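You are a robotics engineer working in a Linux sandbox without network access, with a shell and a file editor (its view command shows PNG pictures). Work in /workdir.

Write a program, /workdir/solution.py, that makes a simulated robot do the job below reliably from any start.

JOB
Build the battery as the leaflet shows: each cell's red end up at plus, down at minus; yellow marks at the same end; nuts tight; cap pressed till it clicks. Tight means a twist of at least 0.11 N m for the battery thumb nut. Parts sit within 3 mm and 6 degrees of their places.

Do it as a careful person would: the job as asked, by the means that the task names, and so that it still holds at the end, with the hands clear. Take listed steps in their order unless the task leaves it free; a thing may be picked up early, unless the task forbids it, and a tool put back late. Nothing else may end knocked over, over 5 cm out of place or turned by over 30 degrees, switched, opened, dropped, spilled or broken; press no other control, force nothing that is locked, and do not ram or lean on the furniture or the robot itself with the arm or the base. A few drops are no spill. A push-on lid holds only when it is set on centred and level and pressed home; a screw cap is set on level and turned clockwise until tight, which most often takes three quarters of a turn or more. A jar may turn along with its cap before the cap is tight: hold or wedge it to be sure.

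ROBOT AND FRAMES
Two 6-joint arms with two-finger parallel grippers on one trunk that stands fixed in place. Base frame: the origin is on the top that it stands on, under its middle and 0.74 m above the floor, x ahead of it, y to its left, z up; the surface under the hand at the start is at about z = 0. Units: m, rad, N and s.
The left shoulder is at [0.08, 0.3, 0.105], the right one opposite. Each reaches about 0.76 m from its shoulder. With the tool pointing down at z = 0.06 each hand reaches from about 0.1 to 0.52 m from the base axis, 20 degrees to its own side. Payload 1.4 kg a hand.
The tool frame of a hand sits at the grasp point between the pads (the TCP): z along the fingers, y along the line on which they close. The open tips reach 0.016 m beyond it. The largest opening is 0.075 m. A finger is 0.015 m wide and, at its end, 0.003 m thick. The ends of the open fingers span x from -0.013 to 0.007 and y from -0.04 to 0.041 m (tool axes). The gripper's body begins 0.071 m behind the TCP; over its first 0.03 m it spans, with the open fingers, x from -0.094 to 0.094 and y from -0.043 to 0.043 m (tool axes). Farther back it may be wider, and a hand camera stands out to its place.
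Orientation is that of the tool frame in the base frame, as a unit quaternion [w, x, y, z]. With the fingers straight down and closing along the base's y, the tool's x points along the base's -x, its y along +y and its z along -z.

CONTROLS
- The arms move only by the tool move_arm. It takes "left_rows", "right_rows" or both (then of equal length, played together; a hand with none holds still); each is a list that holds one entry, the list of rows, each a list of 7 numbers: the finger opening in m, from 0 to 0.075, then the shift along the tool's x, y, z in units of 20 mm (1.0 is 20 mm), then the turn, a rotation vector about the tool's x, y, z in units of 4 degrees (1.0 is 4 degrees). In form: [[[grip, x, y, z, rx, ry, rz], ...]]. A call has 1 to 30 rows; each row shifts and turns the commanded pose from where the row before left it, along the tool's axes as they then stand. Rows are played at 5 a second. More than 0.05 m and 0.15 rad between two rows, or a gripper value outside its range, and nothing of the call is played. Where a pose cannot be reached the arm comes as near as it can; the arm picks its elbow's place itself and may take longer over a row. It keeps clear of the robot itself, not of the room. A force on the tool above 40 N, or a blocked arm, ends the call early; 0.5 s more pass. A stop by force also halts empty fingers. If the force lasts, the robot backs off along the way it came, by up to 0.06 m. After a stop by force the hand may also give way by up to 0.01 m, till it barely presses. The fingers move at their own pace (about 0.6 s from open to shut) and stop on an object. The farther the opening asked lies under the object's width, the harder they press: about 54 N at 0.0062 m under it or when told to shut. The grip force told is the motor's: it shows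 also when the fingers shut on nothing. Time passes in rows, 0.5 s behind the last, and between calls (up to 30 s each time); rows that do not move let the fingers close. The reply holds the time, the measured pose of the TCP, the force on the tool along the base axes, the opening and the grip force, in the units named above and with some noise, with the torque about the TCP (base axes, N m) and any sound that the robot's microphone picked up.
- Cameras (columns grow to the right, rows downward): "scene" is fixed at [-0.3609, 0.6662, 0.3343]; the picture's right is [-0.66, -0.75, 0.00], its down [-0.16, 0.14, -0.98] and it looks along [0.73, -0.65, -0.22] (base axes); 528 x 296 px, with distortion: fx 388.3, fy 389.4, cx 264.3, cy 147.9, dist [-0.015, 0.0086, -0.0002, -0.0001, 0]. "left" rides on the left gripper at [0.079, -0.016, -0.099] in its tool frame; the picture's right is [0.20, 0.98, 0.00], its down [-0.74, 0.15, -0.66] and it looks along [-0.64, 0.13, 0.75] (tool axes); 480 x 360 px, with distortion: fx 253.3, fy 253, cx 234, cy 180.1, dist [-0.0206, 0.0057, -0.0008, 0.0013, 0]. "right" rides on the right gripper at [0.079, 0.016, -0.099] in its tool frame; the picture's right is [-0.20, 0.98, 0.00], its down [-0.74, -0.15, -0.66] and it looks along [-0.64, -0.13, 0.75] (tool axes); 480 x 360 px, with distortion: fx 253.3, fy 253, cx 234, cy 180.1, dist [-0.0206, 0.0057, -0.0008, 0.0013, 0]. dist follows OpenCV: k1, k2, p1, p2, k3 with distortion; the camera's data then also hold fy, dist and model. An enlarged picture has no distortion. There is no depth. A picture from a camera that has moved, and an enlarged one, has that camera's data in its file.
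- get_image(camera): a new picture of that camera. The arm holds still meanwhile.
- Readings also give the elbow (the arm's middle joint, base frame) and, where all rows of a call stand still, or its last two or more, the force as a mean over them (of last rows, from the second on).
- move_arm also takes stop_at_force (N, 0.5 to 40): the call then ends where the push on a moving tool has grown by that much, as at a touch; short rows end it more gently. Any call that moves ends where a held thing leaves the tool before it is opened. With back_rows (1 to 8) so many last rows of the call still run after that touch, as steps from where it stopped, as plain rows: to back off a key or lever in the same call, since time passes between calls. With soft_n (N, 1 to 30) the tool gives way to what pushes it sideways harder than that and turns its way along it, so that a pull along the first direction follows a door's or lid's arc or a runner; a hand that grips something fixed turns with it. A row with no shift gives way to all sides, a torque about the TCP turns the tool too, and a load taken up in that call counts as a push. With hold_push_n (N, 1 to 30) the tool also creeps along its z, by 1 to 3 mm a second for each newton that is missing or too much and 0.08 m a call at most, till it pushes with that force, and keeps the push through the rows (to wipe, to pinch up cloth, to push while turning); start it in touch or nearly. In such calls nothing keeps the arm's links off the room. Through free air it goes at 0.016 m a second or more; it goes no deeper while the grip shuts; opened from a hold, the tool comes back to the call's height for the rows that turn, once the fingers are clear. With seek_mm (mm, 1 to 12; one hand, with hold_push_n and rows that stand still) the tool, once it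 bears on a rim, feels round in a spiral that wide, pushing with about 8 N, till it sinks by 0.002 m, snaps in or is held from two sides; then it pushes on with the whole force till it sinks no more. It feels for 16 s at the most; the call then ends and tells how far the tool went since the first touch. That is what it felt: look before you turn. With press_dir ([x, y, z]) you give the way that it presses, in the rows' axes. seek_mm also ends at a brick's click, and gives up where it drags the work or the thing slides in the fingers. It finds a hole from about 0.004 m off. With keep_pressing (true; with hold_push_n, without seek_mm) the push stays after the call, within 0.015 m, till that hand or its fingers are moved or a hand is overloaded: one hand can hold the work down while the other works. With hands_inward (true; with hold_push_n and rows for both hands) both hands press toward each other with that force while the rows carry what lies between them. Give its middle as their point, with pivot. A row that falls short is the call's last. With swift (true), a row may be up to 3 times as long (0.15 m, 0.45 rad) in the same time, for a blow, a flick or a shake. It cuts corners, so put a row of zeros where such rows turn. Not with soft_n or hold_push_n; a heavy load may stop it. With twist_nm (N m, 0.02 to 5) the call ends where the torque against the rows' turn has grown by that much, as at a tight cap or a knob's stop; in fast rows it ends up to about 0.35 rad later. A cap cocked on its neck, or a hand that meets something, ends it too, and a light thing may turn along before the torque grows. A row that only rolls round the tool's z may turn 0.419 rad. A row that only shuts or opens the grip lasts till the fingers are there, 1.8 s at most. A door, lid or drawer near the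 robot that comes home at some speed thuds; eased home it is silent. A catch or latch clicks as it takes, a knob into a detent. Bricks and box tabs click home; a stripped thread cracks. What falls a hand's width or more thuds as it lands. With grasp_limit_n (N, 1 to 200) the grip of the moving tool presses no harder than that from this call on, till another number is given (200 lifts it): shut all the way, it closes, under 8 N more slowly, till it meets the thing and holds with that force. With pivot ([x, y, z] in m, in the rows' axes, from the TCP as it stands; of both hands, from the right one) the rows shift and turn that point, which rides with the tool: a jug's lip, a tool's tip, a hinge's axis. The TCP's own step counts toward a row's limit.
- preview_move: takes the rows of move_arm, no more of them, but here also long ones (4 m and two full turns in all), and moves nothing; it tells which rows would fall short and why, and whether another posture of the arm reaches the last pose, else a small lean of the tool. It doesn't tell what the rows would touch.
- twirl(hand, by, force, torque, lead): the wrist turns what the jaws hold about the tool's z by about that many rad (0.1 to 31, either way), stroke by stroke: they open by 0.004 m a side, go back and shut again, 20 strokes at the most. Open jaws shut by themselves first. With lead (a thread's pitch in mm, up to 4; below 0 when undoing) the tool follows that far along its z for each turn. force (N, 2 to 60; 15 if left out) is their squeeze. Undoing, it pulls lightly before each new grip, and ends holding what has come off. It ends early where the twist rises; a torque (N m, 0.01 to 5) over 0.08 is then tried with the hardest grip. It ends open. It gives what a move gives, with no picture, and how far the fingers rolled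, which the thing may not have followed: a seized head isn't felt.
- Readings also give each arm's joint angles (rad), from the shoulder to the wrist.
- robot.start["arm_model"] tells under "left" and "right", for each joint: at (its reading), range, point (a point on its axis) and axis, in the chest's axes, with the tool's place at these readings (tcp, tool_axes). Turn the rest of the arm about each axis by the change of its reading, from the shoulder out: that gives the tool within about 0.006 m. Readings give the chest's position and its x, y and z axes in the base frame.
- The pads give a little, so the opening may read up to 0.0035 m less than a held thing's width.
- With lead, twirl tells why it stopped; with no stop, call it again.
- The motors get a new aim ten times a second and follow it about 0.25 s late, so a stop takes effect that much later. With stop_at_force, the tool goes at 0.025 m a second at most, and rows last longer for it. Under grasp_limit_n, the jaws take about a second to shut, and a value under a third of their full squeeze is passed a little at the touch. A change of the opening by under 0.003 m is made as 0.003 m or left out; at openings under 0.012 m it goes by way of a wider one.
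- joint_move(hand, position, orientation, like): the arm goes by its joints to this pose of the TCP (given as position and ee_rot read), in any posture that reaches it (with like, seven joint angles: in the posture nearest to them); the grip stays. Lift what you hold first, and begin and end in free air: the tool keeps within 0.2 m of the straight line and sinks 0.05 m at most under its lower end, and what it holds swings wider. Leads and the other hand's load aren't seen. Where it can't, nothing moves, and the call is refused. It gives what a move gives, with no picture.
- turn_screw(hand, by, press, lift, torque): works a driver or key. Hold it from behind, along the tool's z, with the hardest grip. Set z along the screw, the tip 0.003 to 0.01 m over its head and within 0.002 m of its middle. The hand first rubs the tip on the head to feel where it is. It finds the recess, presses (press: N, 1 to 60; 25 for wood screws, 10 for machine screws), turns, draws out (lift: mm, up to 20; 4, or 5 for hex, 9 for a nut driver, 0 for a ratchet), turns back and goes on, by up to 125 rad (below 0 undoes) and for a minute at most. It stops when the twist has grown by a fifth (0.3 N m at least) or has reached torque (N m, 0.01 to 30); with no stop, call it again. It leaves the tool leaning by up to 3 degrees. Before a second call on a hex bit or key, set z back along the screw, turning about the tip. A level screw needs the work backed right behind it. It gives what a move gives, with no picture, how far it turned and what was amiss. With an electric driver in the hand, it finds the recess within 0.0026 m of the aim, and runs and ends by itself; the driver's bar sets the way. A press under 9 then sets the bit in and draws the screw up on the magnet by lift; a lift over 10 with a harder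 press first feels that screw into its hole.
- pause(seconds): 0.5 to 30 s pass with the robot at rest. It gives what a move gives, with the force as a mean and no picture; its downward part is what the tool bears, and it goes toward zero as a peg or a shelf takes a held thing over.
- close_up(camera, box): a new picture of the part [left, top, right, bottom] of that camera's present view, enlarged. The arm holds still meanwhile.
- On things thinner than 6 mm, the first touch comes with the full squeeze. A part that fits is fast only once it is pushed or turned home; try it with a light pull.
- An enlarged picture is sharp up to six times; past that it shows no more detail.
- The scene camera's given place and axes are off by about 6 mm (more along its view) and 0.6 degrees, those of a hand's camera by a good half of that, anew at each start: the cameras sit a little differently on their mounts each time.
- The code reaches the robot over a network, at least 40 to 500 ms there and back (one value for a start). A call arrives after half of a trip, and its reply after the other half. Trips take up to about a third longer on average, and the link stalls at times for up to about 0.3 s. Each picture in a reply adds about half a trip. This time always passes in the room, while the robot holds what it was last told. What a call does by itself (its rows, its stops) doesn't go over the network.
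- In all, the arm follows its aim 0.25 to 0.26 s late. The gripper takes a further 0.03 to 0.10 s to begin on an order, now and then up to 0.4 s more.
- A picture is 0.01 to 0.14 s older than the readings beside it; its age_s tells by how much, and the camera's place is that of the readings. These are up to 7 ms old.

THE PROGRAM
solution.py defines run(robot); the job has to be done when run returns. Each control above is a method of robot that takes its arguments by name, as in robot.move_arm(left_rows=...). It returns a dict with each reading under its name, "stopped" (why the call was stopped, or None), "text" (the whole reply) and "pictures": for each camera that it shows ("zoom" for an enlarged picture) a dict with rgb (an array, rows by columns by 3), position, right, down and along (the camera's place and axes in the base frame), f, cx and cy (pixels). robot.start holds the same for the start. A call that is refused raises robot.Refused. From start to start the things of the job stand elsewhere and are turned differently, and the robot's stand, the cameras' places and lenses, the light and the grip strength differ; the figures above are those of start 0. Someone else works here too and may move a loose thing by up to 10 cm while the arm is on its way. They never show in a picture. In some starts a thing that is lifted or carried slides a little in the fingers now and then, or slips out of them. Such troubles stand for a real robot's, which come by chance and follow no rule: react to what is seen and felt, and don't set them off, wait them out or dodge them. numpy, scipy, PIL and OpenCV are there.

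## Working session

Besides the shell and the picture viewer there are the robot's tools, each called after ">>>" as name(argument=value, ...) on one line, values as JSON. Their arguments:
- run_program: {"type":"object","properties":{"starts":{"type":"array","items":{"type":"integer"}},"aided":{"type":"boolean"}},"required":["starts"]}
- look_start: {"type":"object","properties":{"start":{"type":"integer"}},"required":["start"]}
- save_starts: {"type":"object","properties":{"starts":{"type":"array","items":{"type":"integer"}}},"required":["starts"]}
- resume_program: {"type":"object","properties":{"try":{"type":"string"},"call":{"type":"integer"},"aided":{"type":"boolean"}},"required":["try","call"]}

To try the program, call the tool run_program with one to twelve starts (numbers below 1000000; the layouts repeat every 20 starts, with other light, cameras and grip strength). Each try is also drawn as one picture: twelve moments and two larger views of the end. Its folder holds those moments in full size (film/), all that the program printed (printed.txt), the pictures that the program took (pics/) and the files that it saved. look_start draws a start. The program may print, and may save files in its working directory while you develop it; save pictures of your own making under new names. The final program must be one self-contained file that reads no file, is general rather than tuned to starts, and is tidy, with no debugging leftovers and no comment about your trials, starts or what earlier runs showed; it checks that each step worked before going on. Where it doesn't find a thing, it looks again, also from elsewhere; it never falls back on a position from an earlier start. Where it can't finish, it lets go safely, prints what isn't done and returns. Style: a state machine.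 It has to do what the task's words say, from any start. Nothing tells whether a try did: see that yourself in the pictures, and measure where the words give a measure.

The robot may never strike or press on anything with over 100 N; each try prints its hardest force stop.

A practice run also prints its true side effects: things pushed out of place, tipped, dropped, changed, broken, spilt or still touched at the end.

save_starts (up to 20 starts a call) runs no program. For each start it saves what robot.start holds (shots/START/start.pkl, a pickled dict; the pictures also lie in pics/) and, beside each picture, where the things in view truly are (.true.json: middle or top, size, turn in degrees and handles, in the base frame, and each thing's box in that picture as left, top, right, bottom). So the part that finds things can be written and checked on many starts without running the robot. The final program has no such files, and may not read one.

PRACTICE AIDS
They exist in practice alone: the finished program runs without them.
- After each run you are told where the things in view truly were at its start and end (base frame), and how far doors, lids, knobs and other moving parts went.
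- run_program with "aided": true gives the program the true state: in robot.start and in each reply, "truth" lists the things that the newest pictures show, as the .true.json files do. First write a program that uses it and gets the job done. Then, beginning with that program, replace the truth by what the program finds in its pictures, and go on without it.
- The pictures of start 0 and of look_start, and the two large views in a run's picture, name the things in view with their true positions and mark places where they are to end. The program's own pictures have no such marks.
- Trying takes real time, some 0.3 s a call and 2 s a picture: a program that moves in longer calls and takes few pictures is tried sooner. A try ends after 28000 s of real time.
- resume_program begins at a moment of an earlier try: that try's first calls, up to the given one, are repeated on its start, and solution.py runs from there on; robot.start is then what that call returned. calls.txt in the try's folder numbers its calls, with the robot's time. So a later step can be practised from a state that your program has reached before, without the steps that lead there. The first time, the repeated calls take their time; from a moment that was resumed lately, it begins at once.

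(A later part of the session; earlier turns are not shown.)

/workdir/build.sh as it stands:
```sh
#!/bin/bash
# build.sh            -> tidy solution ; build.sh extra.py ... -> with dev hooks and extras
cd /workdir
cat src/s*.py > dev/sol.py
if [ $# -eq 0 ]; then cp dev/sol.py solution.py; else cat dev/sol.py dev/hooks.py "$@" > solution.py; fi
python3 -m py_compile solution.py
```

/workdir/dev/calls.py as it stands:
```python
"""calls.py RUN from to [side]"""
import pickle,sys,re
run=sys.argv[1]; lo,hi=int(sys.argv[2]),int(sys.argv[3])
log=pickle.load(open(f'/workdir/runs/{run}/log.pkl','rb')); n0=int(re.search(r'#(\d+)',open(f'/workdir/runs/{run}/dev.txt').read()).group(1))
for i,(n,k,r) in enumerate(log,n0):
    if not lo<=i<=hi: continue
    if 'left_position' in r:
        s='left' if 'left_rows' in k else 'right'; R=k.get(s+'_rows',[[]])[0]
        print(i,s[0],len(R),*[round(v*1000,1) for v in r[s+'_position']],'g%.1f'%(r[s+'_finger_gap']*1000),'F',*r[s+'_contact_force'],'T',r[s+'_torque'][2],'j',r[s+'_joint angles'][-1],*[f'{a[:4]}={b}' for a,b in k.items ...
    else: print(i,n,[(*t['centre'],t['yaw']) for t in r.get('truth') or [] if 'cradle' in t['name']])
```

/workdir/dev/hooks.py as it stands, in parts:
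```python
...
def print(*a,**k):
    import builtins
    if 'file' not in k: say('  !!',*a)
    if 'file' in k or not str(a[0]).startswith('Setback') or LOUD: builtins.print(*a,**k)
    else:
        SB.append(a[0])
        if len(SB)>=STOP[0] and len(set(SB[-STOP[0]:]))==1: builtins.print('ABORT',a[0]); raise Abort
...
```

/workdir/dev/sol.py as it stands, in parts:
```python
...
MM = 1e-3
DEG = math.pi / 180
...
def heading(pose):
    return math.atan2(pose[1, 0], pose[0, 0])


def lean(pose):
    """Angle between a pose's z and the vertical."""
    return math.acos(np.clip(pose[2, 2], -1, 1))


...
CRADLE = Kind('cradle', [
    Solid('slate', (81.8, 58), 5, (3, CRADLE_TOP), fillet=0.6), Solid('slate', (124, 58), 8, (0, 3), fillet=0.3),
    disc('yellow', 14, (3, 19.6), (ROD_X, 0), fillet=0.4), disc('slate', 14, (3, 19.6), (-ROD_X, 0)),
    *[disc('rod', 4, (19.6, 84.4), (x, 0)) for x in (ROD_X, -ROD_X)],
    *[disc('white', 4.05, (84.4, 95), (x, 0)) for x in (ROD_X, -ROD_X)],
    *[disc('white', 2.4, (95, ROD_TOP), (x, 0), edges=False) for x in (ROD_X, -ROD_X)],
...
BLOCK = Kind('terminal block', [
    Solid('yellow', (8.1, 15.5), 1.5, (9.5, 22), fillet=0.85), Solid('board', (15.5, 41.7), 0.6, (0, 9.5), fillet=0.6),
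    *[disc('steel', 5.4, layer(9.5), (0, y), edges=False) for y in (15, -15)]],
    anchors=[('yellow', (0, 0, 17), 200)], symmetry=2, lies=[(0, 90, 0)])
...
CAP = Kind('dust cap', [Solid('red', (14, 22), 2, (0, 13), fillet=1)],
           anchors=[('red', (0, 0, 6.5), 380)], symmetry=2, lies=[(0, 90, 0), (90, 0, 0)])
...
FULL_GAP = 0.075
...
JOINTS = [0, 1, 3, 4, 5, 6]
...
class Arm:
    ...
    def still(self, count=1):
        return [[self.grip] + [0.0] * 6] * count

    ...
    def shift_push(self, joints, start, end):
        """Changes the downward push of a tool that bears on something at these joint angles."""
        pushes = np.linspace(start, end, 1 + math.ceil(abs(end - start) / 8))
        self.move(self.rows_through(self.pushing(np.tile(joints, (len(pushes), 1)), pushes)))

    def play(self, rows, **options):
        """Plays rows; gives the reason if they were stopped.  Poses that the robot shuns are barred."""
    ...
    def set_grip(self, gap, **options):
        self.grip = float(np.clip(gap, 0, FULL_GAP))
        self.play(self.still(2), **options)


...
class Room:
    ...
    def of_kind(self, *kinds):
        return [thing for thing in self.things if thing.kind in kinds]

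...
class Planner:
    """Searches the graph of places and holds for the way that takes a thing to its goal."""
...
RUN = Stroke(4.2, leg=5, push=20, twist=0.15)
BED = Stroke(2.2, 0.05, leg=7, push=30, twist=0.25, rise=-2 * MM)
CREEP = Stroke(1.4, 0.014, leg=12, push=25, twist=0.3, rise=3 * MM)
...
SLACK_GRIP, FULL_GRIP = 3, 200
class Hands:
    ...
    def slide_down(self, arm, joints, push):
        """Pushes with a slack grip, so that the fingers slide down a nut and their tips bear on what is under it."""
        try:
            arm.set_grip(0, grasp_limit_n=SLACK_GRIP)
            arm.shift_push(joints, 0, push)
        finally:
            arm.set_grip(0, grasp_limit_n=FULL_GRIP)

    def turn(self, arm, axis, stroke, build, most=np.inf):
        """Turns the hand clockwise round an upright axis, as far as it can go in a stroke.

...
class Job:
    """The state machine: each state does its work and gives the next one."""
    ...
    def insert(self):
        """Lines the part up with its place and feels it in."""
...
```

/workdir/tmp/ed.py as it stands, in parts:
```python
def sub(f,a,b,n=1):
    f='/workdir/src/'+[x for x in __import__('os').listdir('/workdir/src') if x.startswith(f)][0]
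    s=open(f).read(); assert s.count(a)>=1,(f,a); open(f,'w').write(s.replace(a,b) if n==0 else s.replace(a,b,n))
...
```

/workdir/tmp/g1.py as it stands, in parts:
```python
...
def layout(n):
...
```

```bash
cd /workdir; sed -n 1,60p runs/059_start65/dev.txt | cut -c1-260; python3 dev/calls.py 059_start65 1288 1342 | cut -c1-200
```

```text
choose_part #1288 t2087 r848 dust cap
bed_down #1288 t2087 r848 
   #1293 refit cradle 0.94 n502 [0.0, 0.4, -0.6] [0.2, 0.2, -0.0] 
   #1297 move_arm {'grasp_limit_n': 3} {}
   #1299 move_arm {'grasp_limit_n': 200} {}
   #1301 refit cradle 0.74 n470 [-2.9, 2.8, -6.6] [1.1, 0.9, -0.8] wide
   #1303 refit cradle 0.78 n451 [2.8, -1.1, -6.0] [0.8, 0.6, -0.4] 
   #1305 refit cradle 0.87 n353 [2.3, -0.8, -4.3] [0.3, 0.2, -0.7] 
   #1307 refit cradle 0.90 n235 [-4.0, -5.2, -4.4] [0.5, 0.4, 6.0] 
    bed 1.37 STOP
choose_part #1312 t2132 r893 dust cap
bed_down #1312 t2132 r893 
   #1317 refit cradle 0.81 n341 [0.5, -3.3, 0.1] [-0.2, -0.1, -1.1] wide
   #1323 move_arm {'grasp_limit_n': 3} {}
   #1325 move_arm {'grasp_limit_n': 200} {'stopped': 'stopped in row 1 (left hand): the held thing left the tool; the commanded pose is now the measured one', 'stopped in row 1 (left hand)': 'the held thing left the tool; the commanded pose is now the measured
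   #1327 refit cradle 0.90 n391 [-1.2, -2.8, -0.7] [0.0, -0.3, -5.6] 
   #1329 refit cradle 0.88 n365 [-1.0, -4.9, -0.4] [-0.5, -0.0, -5.9] 
    bed 0.68 STOP
choose_part #1334 t2165 r924 dust cap
tighten #1334 t2165 r924 
   #1340 refit cradle 0.00 n452 [-1.5, -3.3, -0.2] [-0.2, 0.1, 0.6] wide
  !! Setback: the cradle is no longer where it was.
recover #1340 t2171 r927 
choose_part #1349 t2188 r934 dust cap
tighten #1349 t2188 r934 
   #1355 refit cradle 0.86 n436 [-1.1, -0.4, -0.9] [0.2, 0.2, -0.3] 
   #1362 refit cradle 0.80 n491 [-1.8, 2.8, -4.7] [0.7, 1.0, -0.2] 
   #1364 refit cradle 0.82 n497 [2.1, -1.5, -3.7] [0.7, 0.8, -0.1] 
   #1366 refit cradle 0.80 n484 [0.4, -0.4, -4.0] [0.9, 0.6, -0.0] 
   #1368 refit cradle 0.79 n463 [2.1, -1.9, -3.5] [0.6, 0.4, 0.0] 
   #1370 refit cradle 0.84 n453 [0.3, -0.4, -3.6] [0.6, 0.5, 0.2] 
   #1372 refit cradle 0.85 n446 [0.5, -1.0, -3.6] [0.6, 0.4, -0.4] 
   #1374 refit cradle 0.87 n439 [0.4, -0.8, -3.6] [0.6, 0.3, 0.1] 
   #1376 refit cradle 0.87 n380 [0.1, -0.5, -3.8] [0.3, 0.4, -0.1] 
   #1378 refit cradle 0.88 n348 [0.5, -0.2, -3.5] [0.3, 0.3, -0.0] 
    creep 1.38 
choose_part #1383 t2254 r986 dust cap
tighten #1383 t2254 r986 
   #1388 refit cradle 0.92 n200 [-0.8, -1.9, -0.4] [-0.2, 0.4, -0.0] wide
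   #1394 refit cradle 0.78 n238 [-1.2, 3.7, -5.6] [0.2, 0.6, -0.6] 
   #1396 refit cradle 0.76 n284 [5.4, 3.0, -4.9] [0.3, 0.6, 6.9] 
   #1398 refit cradle 0.81 n324 [1.2, -0.6, -4.7] [0.3, 0.7, 0.1] 
   #1400 refit cradle 0.82 n384 [2.1, -0.3, -3.0] [0.2, 0.3, 0.1] 
   #1402 refit cradle 0.80 n425 [-0.0, -0.6, -2.8] [0.2, 0.1, -0.2] 
   #1404 refit cradle 0.78 n455 [0.2, -0.2, -3.2] [0.1, 0.1, -0.0] 
   #1406 refit cradle 0.78 n451 [0.1, -0.7, -2.9] [0.0, 0.0, -0.3] 
   #1408 refit cradle 0.83 n461 [0.4, -0.3, -3.0] [0.1, 0.1, 0.1] 
   #1410 refit cradle 0.82 n458 [-0.3, -0.1, -2.9] [0.0, 0.1, -0.1] 
    creep 1.39 
choose_part #1415 t2311 r1039 dust cap
tighten #1415 t2311 r1039 
   #1420 refit cradle 0.85 n446 [-0.1, -0.4, -0.9] [-0.0, 0.2, 0.5] wide
   #1428 refit cradle 0.80 n485 [-1.1, 2.7, -3.6] [0.7, 0.7, -0.7] 
   #1430 refit cradle 0.81 n488 [1.2, -0.9, -3.5] [0.5, 0.7, -0.1] 
   #1432 refit cradle 0.77 n479 [1.5, -0.8, -3.7] [0.6, 0.4, -0.2] 
   #1434 refit cradle 0.79 n464 [0.3, -0.8, -3.2] [0.5, 0.4, 0.0] 
   #1436 refit cradle 0.88 n449 [-0.4, -2.5, -1.0] [0.2, 0.5, 0.3] 
    creep 0.76 STOP
choose_part #1440 t2359 r1072 dust cap
tighten #1440 t2359 r1072 
1288 r 0 215.4 -301.8 220.8 g29.2 F -0.4 0.3 -0.6 T 0.01 j -0.026 
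1289 l 2 246.3 137.8 130.9 g29.0 F -1.4 0.5 -1.1 T 0.03 j -0.738 
1290 l 22 335.6 95.2 135.8 g29.0 F -3.9 2.0 -3.6 T -0.04 j 1.611 
1291 l 1 340.5 95.9 130.5 g29.0 F -1.8 0.5 0.0 T 0.01 j 1.6 
1292 l 2 342.1 96.4 128.5 g29.0 F 0.5 -0.1 0.1 T -0.03 j 1.881 twis=5 
1293 close_up [(0.294, 0.121, 0.048, -24.0)]
1294 l 1 338.7 97.1 123.2 g29.0 F 6.4 -3.4 3.3 T 0.01 j 1.888 
1295 l 2 338.6 95.3 113.1 g29.0 F 1.1 -0.4 0.9 T -0.02 j 1.895 
1296 l 2 338.9 95.4 112.1 g16.1 F 0.8 -0.3 1.5 T -0.03 j 1.895 
1297 l 2 338.9 95.5 112.1 g16.8 F -0.3 0.4 -0.2 T -0.01 j 1.897 gras=3 
1298 l 4 335.7 98.5 101.2 g16.8 F 2.8 -0.5 26.0 T -0.07 j 1.902 
1299 l 2 336.4 99.3 101.3 g16.1 F 1.2 -1.4 23.1 T 0.02 j 1.901 gras=200 
1300 l 7 337.5 98.5 100.3 g16.1 F -1.3 0.9 23.3 T 0.2 j 1.562 twis=0.25 
1301 close_up [(0.294, 0.121, 0.048, -25.0)]
1302 l 7 339.0 97.6 101.2 g16.1 F -1.9 -0.2 23.9 T 0.21 j 1.232 twis=0.25 
1303 close_up [(0.295, 0.122, 0.048, -25.0)]
1304 l 7 340.5 96.9 103.6 g16.1 F -2.4 0.9 23.8 T 0.21 j 0.897 twis=0.25 
1305 close_up [(0.295, 0.122, 0.048, -26.0)]
1306 l 7 340.0 96.5 102.7 g16.1 F 0.6 -1.7 26.2 T 0.36 j 0.581 twis=0.25 
1307 close_up [(0.295, 0.123, 0.048, -27.0)]
1308 l 4 339.3 95.3 107.9 g16.1 F 0.2 0.1 -1.8 T 0.12 j 0.572 
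1309 l 2 339.2 93.3 108.7 g29.0 F 2.3 -1.4 1.4 T 0.06 j 0.562 
1310 l 2 339.2 93.4 108.7 g29.0 F 2.3 -1.3 0.7 T 0.06 j 0.56 
1311 l 3 339.2 93.4 108.7 g29.0 F 2.5 -1.3 1.0 T 0.08 j 0.56 
1312 l 3 337.9 94.9 130.3 g29.0 F -2.2 1.0 -1.2 T 0.01 j 0.552 
1313 l 2 338.2 95.1 130.3 g29.0 F -1.6 0.4 -0.2 T 0.03 j 0.55 
1314 l 7 244.4 144.4 130.0 g29.0 F -3.4 3.2 -2.8 T -0.07 j 1.068 
1315 l 1 247.6 145.5 125.7 g29.0 F -0.1 -0.5 -0.4 T -0.02 j 1.051 
1316 l 6 249.5 145.9 126.5 g29.0 F 2.3 -0.1 2.4 T -0.04 j 1.868 twis=5 
1317 close_up [(0.294, 0.122, 0.048, -28.0)]
1318 l 1 244.3 143.6 121.5 g29.0 F 0.0 2.8 -0.9 T -0.05 j 1.887 
1319 l 1 245.3 142.7 122.2 g29.0 F -0.6 -0.1 0.4 T 0.05 j 1.89 
1320 l 1 244.9 141.4 113.2 g29.0 F 1.8 -0.4 0.9 T 0.02 j 1.894 
1321 l 1 245.9 142.1 112.2 g29.0 F -3.5 1.6 -2.3 T 0.02 j 1.895 
1322 l 2 245.7 141.6 112.1 g16.6 F -0.2 -0.5 -0.2 T 0.02 j 1.895 
1323 l 2 245.8 141.6 112.1 g17.5 F 0.3 -0.3 0.3 T 0.0 j 1.895 gras=3 
1324 l 4 243.1 146.5 102.9 g17.0 F 1.9 -2.0 22.6 T 0.09 j 1.888 
1325 l 2 245.9 142.9 108.7 g16.1 F -1.1 0.6 2.2 T 0.01 j 1.89 gras=200 stopped in row 1 (left hand): the held thing left the tool; 
1326 l 7 247.5 143.8 108.5 g16.1 F -2.2 1.3 1.3 T 0.17 j 1.552 twis=0.25 
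1327 close_up [(0.293, 0.119, 0.048, -34.0)]
1328 l 7 251.5 142.3 108.4 g16.1 F -5.4 1.3 -0.5 T 0.07 j 1.199 twis=0.25 
1329 close_up [(0.283, 0.103, 0.048, -54.0)]
1330 l 4 258.3 128.4 139.2 g16.1 F -3.7 1.1 -9.7 T 0.06 j 1.192 
1331 l 2 264.7 116.8 155.5 g29.0 F 0.3 -0.4 -0.3 T -0.02 j 1.194 
1332 l 2 264.7 116.7 155.5 g29.0 F 0.2 0.3 -0.1 T 0.0 j 1.194 
1333 l 3 264.7 116.7 155.5 g29.0 F 0.6 -0.9 -0.4 T -0.01 j 1.194 
1334 l 3 263.2 120.5 173.7 g29.0 F -2.4 -0.2 -3.8 T 0.06 j 1.185 
1335 l 2 263.1 120.4 173.8 g29.0 F -0.3 -0.3 -1.2 T 0.04 j 1.185 
1336 l 5 311.0 60.1 141.3 g29.0 F 0.1 0.2 -1.5 T -0.03 j 1.738 
1337 l 2 313.2 56.5 131.2 g29.0 F 0.6 0.4 0.6 T -0.04 j 1.744 
1338 l 1 312.4 57.7 129.3 g29.0 F 0.7 -1.9 1.9 T 0.01 j 1.745 
1339 l 1 312.4 57.7 125.6 g29.0 F 4.2 -1.6 -1.0 T -0.06 j 1.888 twis=5 
1340 close_up [(0.301, 0.075, 0.048, -53.0)]
1341 l 2 311.7 58.4 134.6 g29.0 F -1.4 0.3 -0.9 T -0.01 j 1.888 
1342 l 13 212.3 -31.1 143.1 g29.0 F -0.1 -0.4 0.0 T -0.04 j 1.312 
```

```bash
cd /workdir; python3 dev/calls.py 059_start65 1355 1600 | grep -E "twis=0.3|close_up" | cut -c1-120 | paste - - | cut -c1-170 | head -90; grep -A400 "tighten #1440" runs/059_start65/dev.txt | grep refit | cut -c1-70 | head -70 | paste - - 
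```

```text
1355 close_up [(0.301, 0.075, 0.048, -53.0)]	1361 l 12 328.3 32.8 112.0 g16.1 F 0.0 -1.0 22.9 T 0.05 j 1.78 twis=0.3 
1362 close_up [(0.301, 0.075, 0.048, -53.0)]	1363 l 12 329.6 32.0 113.1 g16.1 F -2.8 0.8 22.0 T 0.09 j 1.606 twis=0.3 
1364 close_up [(0.301, 0.075, 0.048, -53.0)]	1365 l 12 329.4 31.9 112.3 g16.1 F -0.5 0.1 21.5 T 0.1 j 1.447 twis=0.3 
1366 close_up [(0.301, 0.075, 0.048, -54.0)]	1367 l 12 330.7 31.0 112.7 g16.1 F -0.8 0.5 21.6 T 0.09 j 1.283 twis=0.3 
1368 close_up [(0.301, 0.075, 0.048, -54.0)]	1369 l 12 331.1 30.8 112.5 g16.1 F -3.4 0.3 19.6 T 0.18 j 1.115 twis=0.3 
1370 close_up [(0.301, 0.075, 0.048, -54.0)]	1371 l 12 331.0 30.1 112.2 g16.1 F 2.6 -1.2 22.2 T 0.11 j 0.962 twis=0.3 
1372 close_up [(0.301, 0.075, 0.048, -54.0)]	1373 l 12 331.2 29.6 111.9 g16.1 F -0.9 0.8 19.7 T 0.1 j 0.806 twis=0.3 
1374 close_up [(0.301, 0.075, 0.048, -54.0)]	1375 l 12 331.2 29.3 111.7 g16.1 F -1.2 -0.1 21.5 T 0.17 j 0.66 twis=0.3 
1376 close_up [(0.301, 0.075, 0.048, -54.0)]	1377 l 4 331.2 29.2 111.8 g16.1 F 1.9 -2.8 22.8 T 0.25 j 0.604 twis=0.3 
1378 close_up [(0.301, 0.075, 0.048, -54.0)]	1388 close_up [(0.301, 0.075, 0.048, -54.0)]
1393 l 12 266.8 114.6 111.4 g16.1 F -2.0 -0.2 20.1 T 0.09 j 1.85 twis=0.3 	1394 close_up [(0.301, 0.075, 0.048, -54.0)]
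1395 l 12 267.1 114.6 111.8 g16.1 F -1.3 0.1 19.6 T 0.09 j 1.672 twis=0.3 	1396 close_up [(0.301, 0.075, 0.048, -54.0)]
1397 l 12 267.7 114.5 112.0 g16.1 F -1.6 0.1 21.1 T 0.09 j 1.511 twis=0.3 	1398 close_up [(0.301, 0.075, 0.048, -54.0)]
1399 l 12 268.5 114.8 113.3 g16.1 F 0.8 -1.9 21.0 T 0.11 j 1.34 twis=0.3 	1400 close_up [(0.301, 0.075, 0.048, -54.0)]
1401 l 12 267.9 114.2 113.2 g16.1 F 1.1 -0.5 21.5 T 0.06 j 1.185 twis=0.3 	1402 close_up [(0.301, 0.075, 0.048, -54.0)]
1403 l 12 268.1 114.4 112.8 g16.1 F -1.8 0.7 20.4 T 0.11 j 1.021 twis=0.3 	1404 close_up [(0.301, 0.075, 0.048, -54.0)]
1405 l 12 268.1 114.1 112.7 g16.1 F 1.2 -1.4 21.3 T 0.11 j 0.873 twis=0.3 	1406 close_up [(0.301, 0.075, 0.048, -54.0)]
1407 l 12 268.5 113.9 112.2 g16.1 F -2.6 2.9 18.3 T 0.14 j 0.721 twis=0.3 	1408 close_up [(0.301, 0.075, 0.048, -54.0)]
1409 l 4 268.4 113.9 112.2 g16.1 F -0.4 1.5 20.2 T 0.06 j 0.672 twis=0.3 	1410 close_up [(0.301, 0.075, 0.048, -54.0)]
1420 close_up [(0.301, 0.075, 0.048, -54.0)]	1427 l 12 327.5 30.8 113.2 g17.0 F -1.6 1.4 21.1 T 0.19 j 1.775 twis=0.3 
1428 close_up [(0.301, 0.075, 0.048, -55.0)]	1429 l 12 328.5 31.4 112.1 g17.3 F -2.6 0.5 20.0 T 0.21 j 1.588 twis=0.3 
1430 close_up [(0.301, 0.075, 0.048, -55.0)]	1431 l 12 328.8 30.7 110.9 g16.8 F -2.8 0.2 19.2 T 0.1 j 1.417 twis=0.3 
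1432 close_up [(0.301, 0.075, 0.048, -55.0)]	1433 l 12 329.1 30.3 110.0 g16.1 F 0.1 0.5 19.7 T 0.01 j 1.243 twis=0.3 
1434 close_up [(0.301, 0.075, 0.048, -55.0)]	1435 l 12 328.5 28.6 112.7 g16.1 F 1.5 -0.9 0.7 T -0.01 j 1.154 twis=0.3 stopped in row 11 (left hand): the torque grew 
1436 close_up [(0.301, 0.075, 0.048, -55.0)]	1445 close_up [(0.301, 0.075, 0.048, -55.0)]
1453 l 12 267.6 115.2 110.2 g16.8 F -1.8 -0.6 20.8 T 0.08 j 1.806 twis=0.3 	1454 close_up [(0.301, 0.075, 0.048, -55.0)]
1455 l 12 268.3 115.3 111.1 g16.8 F -1.7 0.4 19.5 T 0.12 j 1.642 twis=0.3 	1456 close_up [(0.301, 0.075, 0.048, -55.0)]
1457 l 12 268.7 114.9 111.7 g16.8 F -3.1 0.1 19.8 T 0.09 j 1.471 twis=0.3 	1458 close_up [(0.301, 0.075, 0.048, -55.0)]
1459 l 12 269.2 115.2 111.5 g16.8 F 0.0 -1.1 21.2 T 0.09 j 1.304 twis=0.3 	1460 close_up [(0.301, 0.075, 0.048, -56.0)]
1461 l 12 269.0 114.5 111.5 g16.8 F -0.8 0.0 19.5 T 0.16 j 1.154 twis=0.3 	1462 close_up [(0.301, 0.075, 0.048, -56.0)]
1463 l 12 269.4 114.7 111.3 g16.8 F -2.1 2.4 18.8 T 0.19 j 0.99 twis=0.3 	1464 close_up [(0.301, 0.075, 0.048, -56.0)]
1465 l 12 269.6 115.0 111.0 g16.8 F 0.1 -0.4 20.5 T 0.15 j 0.838 twis=0.3 	1466 close_up [(0.301, 0.075, 0.048, -56.0)]
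1467 l 12 270.2 115.0 110.5 g16.8 F -1.4 -0.4 19.7 T 0.17 j 0.688 twis=0.3 	1468 close_up [(0.301, 0.075, 0.048, -56.0)]
1469 l 4 269.9 114.8 110.5 g16.8 F -0.2 -0.2 19.3 T 0.15 j 0.639 twis=0.3 	1470 close_up [(0.301, 0.075, 0.048, -56.0)]
1480 close_up [(0.301, 0.075, 0.048, -57.0)]	1487 l 12 269.2 117.2 111.6 g17.0 F -1.5 0.2 20.2 T 0.15 j 1.805 twis=0.3 
1488 close_up [(0.301, 0.075, 0.048, -57.0)]	1489 l 12 270.0 118.1 112.2 g16.6 F -2.9 -1.1 19.2 T 0.05 j 1.602 twis=0.3 
1490 close_up [(0.301, 0.075, 0.048, -57.0)]	1491 l 12 270.8 117.7 112.0 g16.1 F -0.9 -1.9 21.8 T 0.15 j 1.459 twis=0.3 
1492 close_up [(0.301, 0.075, 0.048, -57.0)]	1493 l 12 271.5 117.5 111.8 g16.1 F -0.9 0.2 20.5 T 0.17 j 1.3 twis=0.3 
1494 close_up [(0.301, 0.075, 0.048, -57.0)]	1495 l 12 271.7 117.2 111.3 g16.1 F -2.8 0.5 20.0 T 0.17 j 1.141 twis=0.3 
1496 close_up [(0.301, 0.076, 0.048, -58.0)]	1497 l 12 271.9 116.7 111.1 g16.1 F -1.8 -0.2 18.6 T 0.17 j 0.988 twis=0.3 
1498 close_up [(0.301, 0.076, 0.048, -58.0)]	1499 l 12 272.1 116.5 110.9 g16.1 F -0.2 1.3 19.1 T 0.18 j 0.833 twis=0.3 
1500 close_up [(0.301, 0.076, 0.048, -58.0)]	1501 l 12 272.6 116.8 110.7 g16.1 F 0.7 -1.0 20.9 T 0.18 j 0.686 twis=0.3 
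1502 close_up [(0.3, 0.076, 0.048, -59.0)]	1503 l 4 272.7 116.8 110.6 g16.1 F -1.6 -0.9 19.0 T 0.18 j 0.632 twis=0.3 
1504 close_up [(0.3, 0.076, 0.048, -59.0)]	1514 close_up [(0.3, 0.076, 0.048, -59.0)]
1522 l 12 269.6 117.0 113.0 g17.0 F -1.0 0.0 19.8 T 0.23 j 1.761 twis=0.3 	1523 close_up [(0.3, 0.075, 0.048, -60.0)]
1524 l 12 270.3 117.5 112.8 g17.0 F -1.7 -0.4 19.9 T 0.23 j 1.585 twis=0.3 	1525 close_up [(0.299, 0.075, 0.048, -61.0)]
1526 l 12 270.4 116.8 113.3 g17.3 F -1.6 0.0 22.5 T 0.19 j 1.415 twis=0.3 	1527 close_up [(0.299, 0.075, 0.048, -61.0)]
1528 l 12 270.7 116.8 112.3 g16.8 F -2.8 0.5 21.7 T 0.08 j 1.236 twis=0.3 	1529 close_up [(0.299, 0.075, 0.048, -61.0)]
1530 l 12 270.9 117.0 111.3 g16.1 F -0.4 0.6 19.0 T 0.12 j 1.084 twis=0.3 	1531 close_up [(0.299, 0.075, 0.048, -61.0)]
1532 l 12 271.3 117.0 110.9 g16.1 F -0.8 -0.1 17.4 T 0.22 j 0.944 twis=0.3 	1533 close_up [(0.299, 0.075, 0.048, -61.0)]
1534 l 12 271.5 117.4 110.6 g16.1 F 0.0 -0.2 21.7 T 0.26 j 0.792 twis=0.3 	1535 close_up [(0.299, 0.075, 0.048, -61.0)]
1536 l 12 271.8 117.4 110.2 g16.1 F -1.1 0.7 18.3 T 0.29 j 0.646 twis=0.3 	1537 close_up [(0.299, 0.075, 0.048, -62.0)]
1538 l 4 271.8 117.4 109.9 g16.1 F 0.1 2.1 17.9 T 0.27 j 0.597 twis=0.3 	1539 close_up [(0.299, 0.075, 0.048, -62.0)]
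1549 close_up [(0.299, 0.075, 0.048, -62.0)]	1554 l 12 270.9 118.4 111.4 g16.8 F -1.7 1.9 20.3 T 0.19 j 1.843 twis=0.3 
1555 close_up [(0.299, 0.075, 0.048, -63.0)]	1556 l 12 271.3 118.7 111.4 g16.8 F -2.0 2.0 20.3 T 0.43 j 1.674 twis=0.3 
1557 close_up [(0.298, 0.075, 0.048, -65.0)]	1567 close_up [(0.297, 0.075, 0.048, -65.0)]
1573 l 12 317.5 23.6 117.4 g16.1 F 0.4 -1.6 0.1 T 0.04 j 1.803 twis=0.3 stopped in row 11 (left hand): the torque grew b	1574 close_up [(0.297, 0.074, 0.048, -64.0)]
1584 close_up [(0.297, 0.074, 0.048, -64.0)]	1591 l 12 271.8 115.7 115.5 g16.1 F -4.1 2.1 3.1 T 0.14 j 1.847 twis=0.3 stopped in row 11 (left hand): the torque grew 
1592 close_up [(0.297, 0.074, 0.048, -64.0)]	
   #1445 refit cradle 0.93 n196 [0.3, -1.7, -0.5] [-0.1, 0.2, -0.1] wi	   #1454 refit cradle 0.76 n243 [-1.6, 3.8, -5.3] [0.3, 0.6, -0.7] 
   #1456 refit cradle 0.81 n285 [1.3, -0.1, -4.4] [0.4, 0.6, 0.1] 	   #1458 refit cradle 0.81 n339 [1.1, -1.1, -3.4] [0.2, 0.5, -0.0] 
   #1460 refit cradle 0.81 n381 [1.0, -0.3, -3.1] [0.2, 0.2, -0.1] 	   #1462 refit cradle 0.81 n426 [0.3, -0.6, -3.1] [0.1, 0.1, -0.2] 
   #1464 refit cradle 0.79 n451 [0.4, -0.1, -3.0] [0.1, -0.0, -0.2] 	   #1466 refit cradle 0.79 n457 [-0.4, 0.2, -3.3] [0.1, 0.1, -0.3] 
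   #1468 refit cradle 0.84 n462 [0.8, -0.4, -3.1] [0.0, 0.1, 0.0] 	   #1470 refit cradle 0.83 n460 [-0.5, -0.1, -3.2] [0.0, 0.1, -0.1] 
   #1480 refit cradle 0.94 n211 [0.3, -0.6, -0.6] [-0.1, 0.2, 0.2] wid	   #1488 refit cradle 0.77 n230 [2.8, 5.6, -5.8] [0.0, 0.4, 5.8] 
   #1490 refit cradle 0.78 n280 [1.1, 0.9, -3.9] [0.3, 0.5, 0.2] 	   #1492 refit cradle 0.81 n299 [1.8, -0.2, -3.2] [0.2, 0.5, 0.3] 
   #1494 refit cradle 0.84 n346 [1.1, -0.7, -2.9] [0.2, 0.2, -0.2] 	   #1496 refit cradle 0.84 n412 [-0.1, -0.8, -3.1] [0.3, -0.1, -0.5] 
   #1498 refit cradle 0.82 n435 [-0.3, -1.0, -2.9] [0.1, -0.1, -0.4] 	   #1500 refit cradle 0.82 n445 [-0.3, -0.1, -3.0] [0.1, -0.1, -0.3] 
   #1502 refit cradle 0.87 n463 [0.1, -0.1, -3.0] [0.2, 0.1, -0.3] 	   #1504 refit cradle 0.86 n461 [-0.1, -0.2, -2.9] [0.2, -0.1, -0.4] 
   #1514 refit cradle 0.97 n209 [-1.2, -2.1, -0.8] [-0.3, 0.3, 0.4] wi	   #1523 refit cradle 0.77 n236 [-1.9, 3.6, -5.2] [0.2, 0.3, -1.4] 
   #1525 refit cradle 0.81 n274 [0.6, 0.0, -4.8] [0.5, 0.4, -0.5] 	   #1527 refit cradle 0.85 n316 [0.9, -1.3, -3.5] [0.3, 0.2, -0.3] 
   #1529 refit cradle 0.87 n373 [1.2, -0.4, -3.1] [0.2, -0.1, 0.3] 	   #1531 refit cradle 0.86 n416 [-0.4, -0.5, -3.1] [0.2, -0.0, -0.4] 
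   #1533 refit cradle 0.82 n443 [0.3, -0.6, -3.1] [0.1, -0.1, -0.2] 	   #1535 refit cradle 0.82 n453 [-0.2, 0.1, -3.1] [0.0, -0.1, -0.3] 
   #1537 refit cradle 0.86 n460 [0.2, -0.6, -3.0] [0.1, -0.1, -0.2] 	   #1539 refit cradle 0.89 n461 [-0.4, -0.1, -3.3] [0.2, -0.0, -0.2] 
   #1549 refit cradle 0.83 n172 [-1.0, -1.8, -0.4] [-0.3, 0.3, -0.4] w	   #1555 refit cradle 0.84 n207 [-2.4, 2.6, -6.0] [-0.3, 0.4, -1.2] 
   #1557 refit cradle 0.80 n228 [-0.7, 0.2, -5.5] [0.2, 0.3, -1.3] 	   #1567 refit cradle 0.84 n415 [3.5, -1.3, -0.8] [0.2, 0.3, 0.4] wide
   #1574 refit cradle 0.83 n452 [-0.6, -1.3, -1.6] [-0.1, 0.3, 0.4] 	   #1584 refit cradle 0.78 n179 [0.2, -1.2, -0.8] [-0.3, 0.4, 0.1] wid
   #1592 refit cradle 0.92 n198 [6.4, 3.2, -1.2] [-0.3, 0.2, 7.6] 	   #1601 refit cap 1.00 n47 [1.6, 0.6, 0.2] [-0.4, 0.1, 0.0] 
   #1629 refit cap 1.00 n46 [-1.9, -2.7, -0.1] [0.2, 0.8, 0.7] 	   #1643 refit cradle 0.90 n463 [0.7, 0.6, -0.8] [-0.2, 0.3, 0.0] 
   #1649 refit cradle 0.89 n450 [0.2, 0.1, -1.0] [-0.4, 0.3, -0.1] wid	   #1659 refit cradle 0.90 n415 [-0.4, 0.2, 0.3] [-0.2, 0.4, -0.3] 
   #1673 refit cradle 0.90 n452 [0.0, 0.5, -2.5] [-0.4, 0.3, 0.2] wide	   #1674 refit cap 1.00 n55 [-0.1, 0.3, 0.0] [1.3, -0.4, 0.2] 
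   #1675 refit cradle 0.89 n453 [0.3, 0.4, -2.5] [-0.3, 0.4, -0.0] 	   #1676 refit cover 0.99 n106 [-0.0, 0.1, -0.0] [0.7, -0.1, -0.2] 
   #1677 refit cradle 0.88 n453 [0.3, 0.3, -2.4] [-0.3, 0.4, 0.0] 	   #1678 refit nut 0.97 n61 [0.0, -0.5, 0.2] [0.8, -0.1, -0.0] 
   #1679 refit cradle 0.88 n453 [0.3, 0.2, -2.5] [-0.4, 0.3, 0.0] 	   #1680 refit nut 1.00 n61 [-0.0, -0.3, -0.4] [0.3, -1.3, 0.0] 
   #1681 refit cradle 0.90 n453 [0.3, 0.4, -2.5] [-0.3, 0.3, -0.0] 	   #1682 refit cap 1.00 n55 [-0.1, 0.3, -0.0] [1.3, -0.4, 0.1] 
```

```bash
cd /workdir; cat tmp/ed.py; python3 - <<'E'
import sys; sys.path.insert(0,'tmp')
from ed import *
sub('s4','''        self.grip = float(np.clip(gap, 0, FULL_GAP))
        self.play(self.still(2), **options)''','''        self.grip = float(np.clip(gap, 0, FULL_GAP))
        return self.play(self.still(2), **options)''')
sub('s7','''        finally:
            arm.set_grip(0, grasp_limit_n=FULL_GRIP)
''','''        finally:
            push_lost = arm.set_grip(0, grasp_limit_n=FULL_GRIP)
        if push_lost:
            arm.shift_push(joints, 0, push)
''')
sub('s7','push=30, twist=0.25, rise=-2','push=30, twist=0.33, rise=-2')
E
./build.sh /dev/null; cat > tmp/g3.py <<'E'
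import sys; sys.path.insert(0,'/workdir/tmp')
from g1 import *
for n,K in ((7,CAP),(10,BLOCK)):
    link,room,eyes=layout(n); J=Job.__new__(Job); J.link,J.arms,J.room,J.eyes=link,link.arms,room,eyes; J.planner=Planner(room,eyes); J.build=room.of_kind(CRADLE)[:1]; J.turned={}
    for a in link.arms: link.reading=dict(link.reading); j=np.array(link.reading[a.side+'_joint angles']); j[JOINTS]=a.home; link.reading[a.side+'_joint angles']=j
    for t in room.things: print(n,t.kind.name,np.round(t.middle/MM),round(heading(t.pose)/DEG),round(lean(t.pose)/DEG))
E
python3 tmp/g3.py
```

```text
def sub(f,a,b,n=1):
    f='/workdir/src/'+[x for x in __import__('os').listdir('/workdir/src') if x.startswith(f)][0]
    s=open(f).read(); assert s.count(a)>=1,(f,a); open(f,'w').write(s.replace(a,b) if n==0 else s.replace(a,b,n))
def cut(f,a,b,new):
    """replace from a up to (not including) b"""
    f='/workdir/src/'+[x for x in __import__('os').listdir('/workdir/src') if x.startswith(f)][0]
    s=open(f).read(); i=s.index(a); j=s.index(b,i+1) if b else len(s); open(f,'w').write(s[:i]+new+s[j:])
7 cradle [294. 104.  48.] 150 0
7 cell [300. 407.  39.] -92 0
7 cell [360. 405.  39.] -92 0
7 cell [298. 349.  39.] -92 0
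7 cell [358. 348.  39.] -92 0
7 cell [316. 275.  39.] 166 0
7 cell [356. 290.  39.] -92 0
7 top holder [256. -86.  11.] -84 0
7 terminal block [ 316. -178.   15.] -84 0
7 cover [345. -77.   9.] -84 0
7 thumb nut [ 370. -265.    6.] 72 0
7 dust cap [ 420. -203.    7.] -166 0
7 cell tray [320. 349.  10.] -92 0
7 kit tray [ 293. -133.    5.] -84 0
10 cradle [344.  64.  48.] 10 0
10 cell [272. 303.  39.] -90 0
10 cell [412. 328.  10.] 82 90
10 cell [266. 219.  39.] -142 0
10 cell [354. 202.  39.] 130 0
10 cell [243. 138.  35.] -53 0
10 cell [303. 173.  39.] 30 0
10 link bar [ 223. -347.    9.] -171 0
10 top holder [ 254. -186.   11.] -81 0
10 terminal block [ 319. -275.   15.] -81 0
10 cover [ 343. -172.    9.] -81 0
10 thumb nut [ 367. -277.   10.] 158 0
10 thumb nut [ 305. -346.   10.] 38 0
10 dust cap [ 411. -370.    7.] -136 0
10 cell tray [294. 245.  10.] -90 0
10 kit tray [ 293. -231.    5.] -81 0
```

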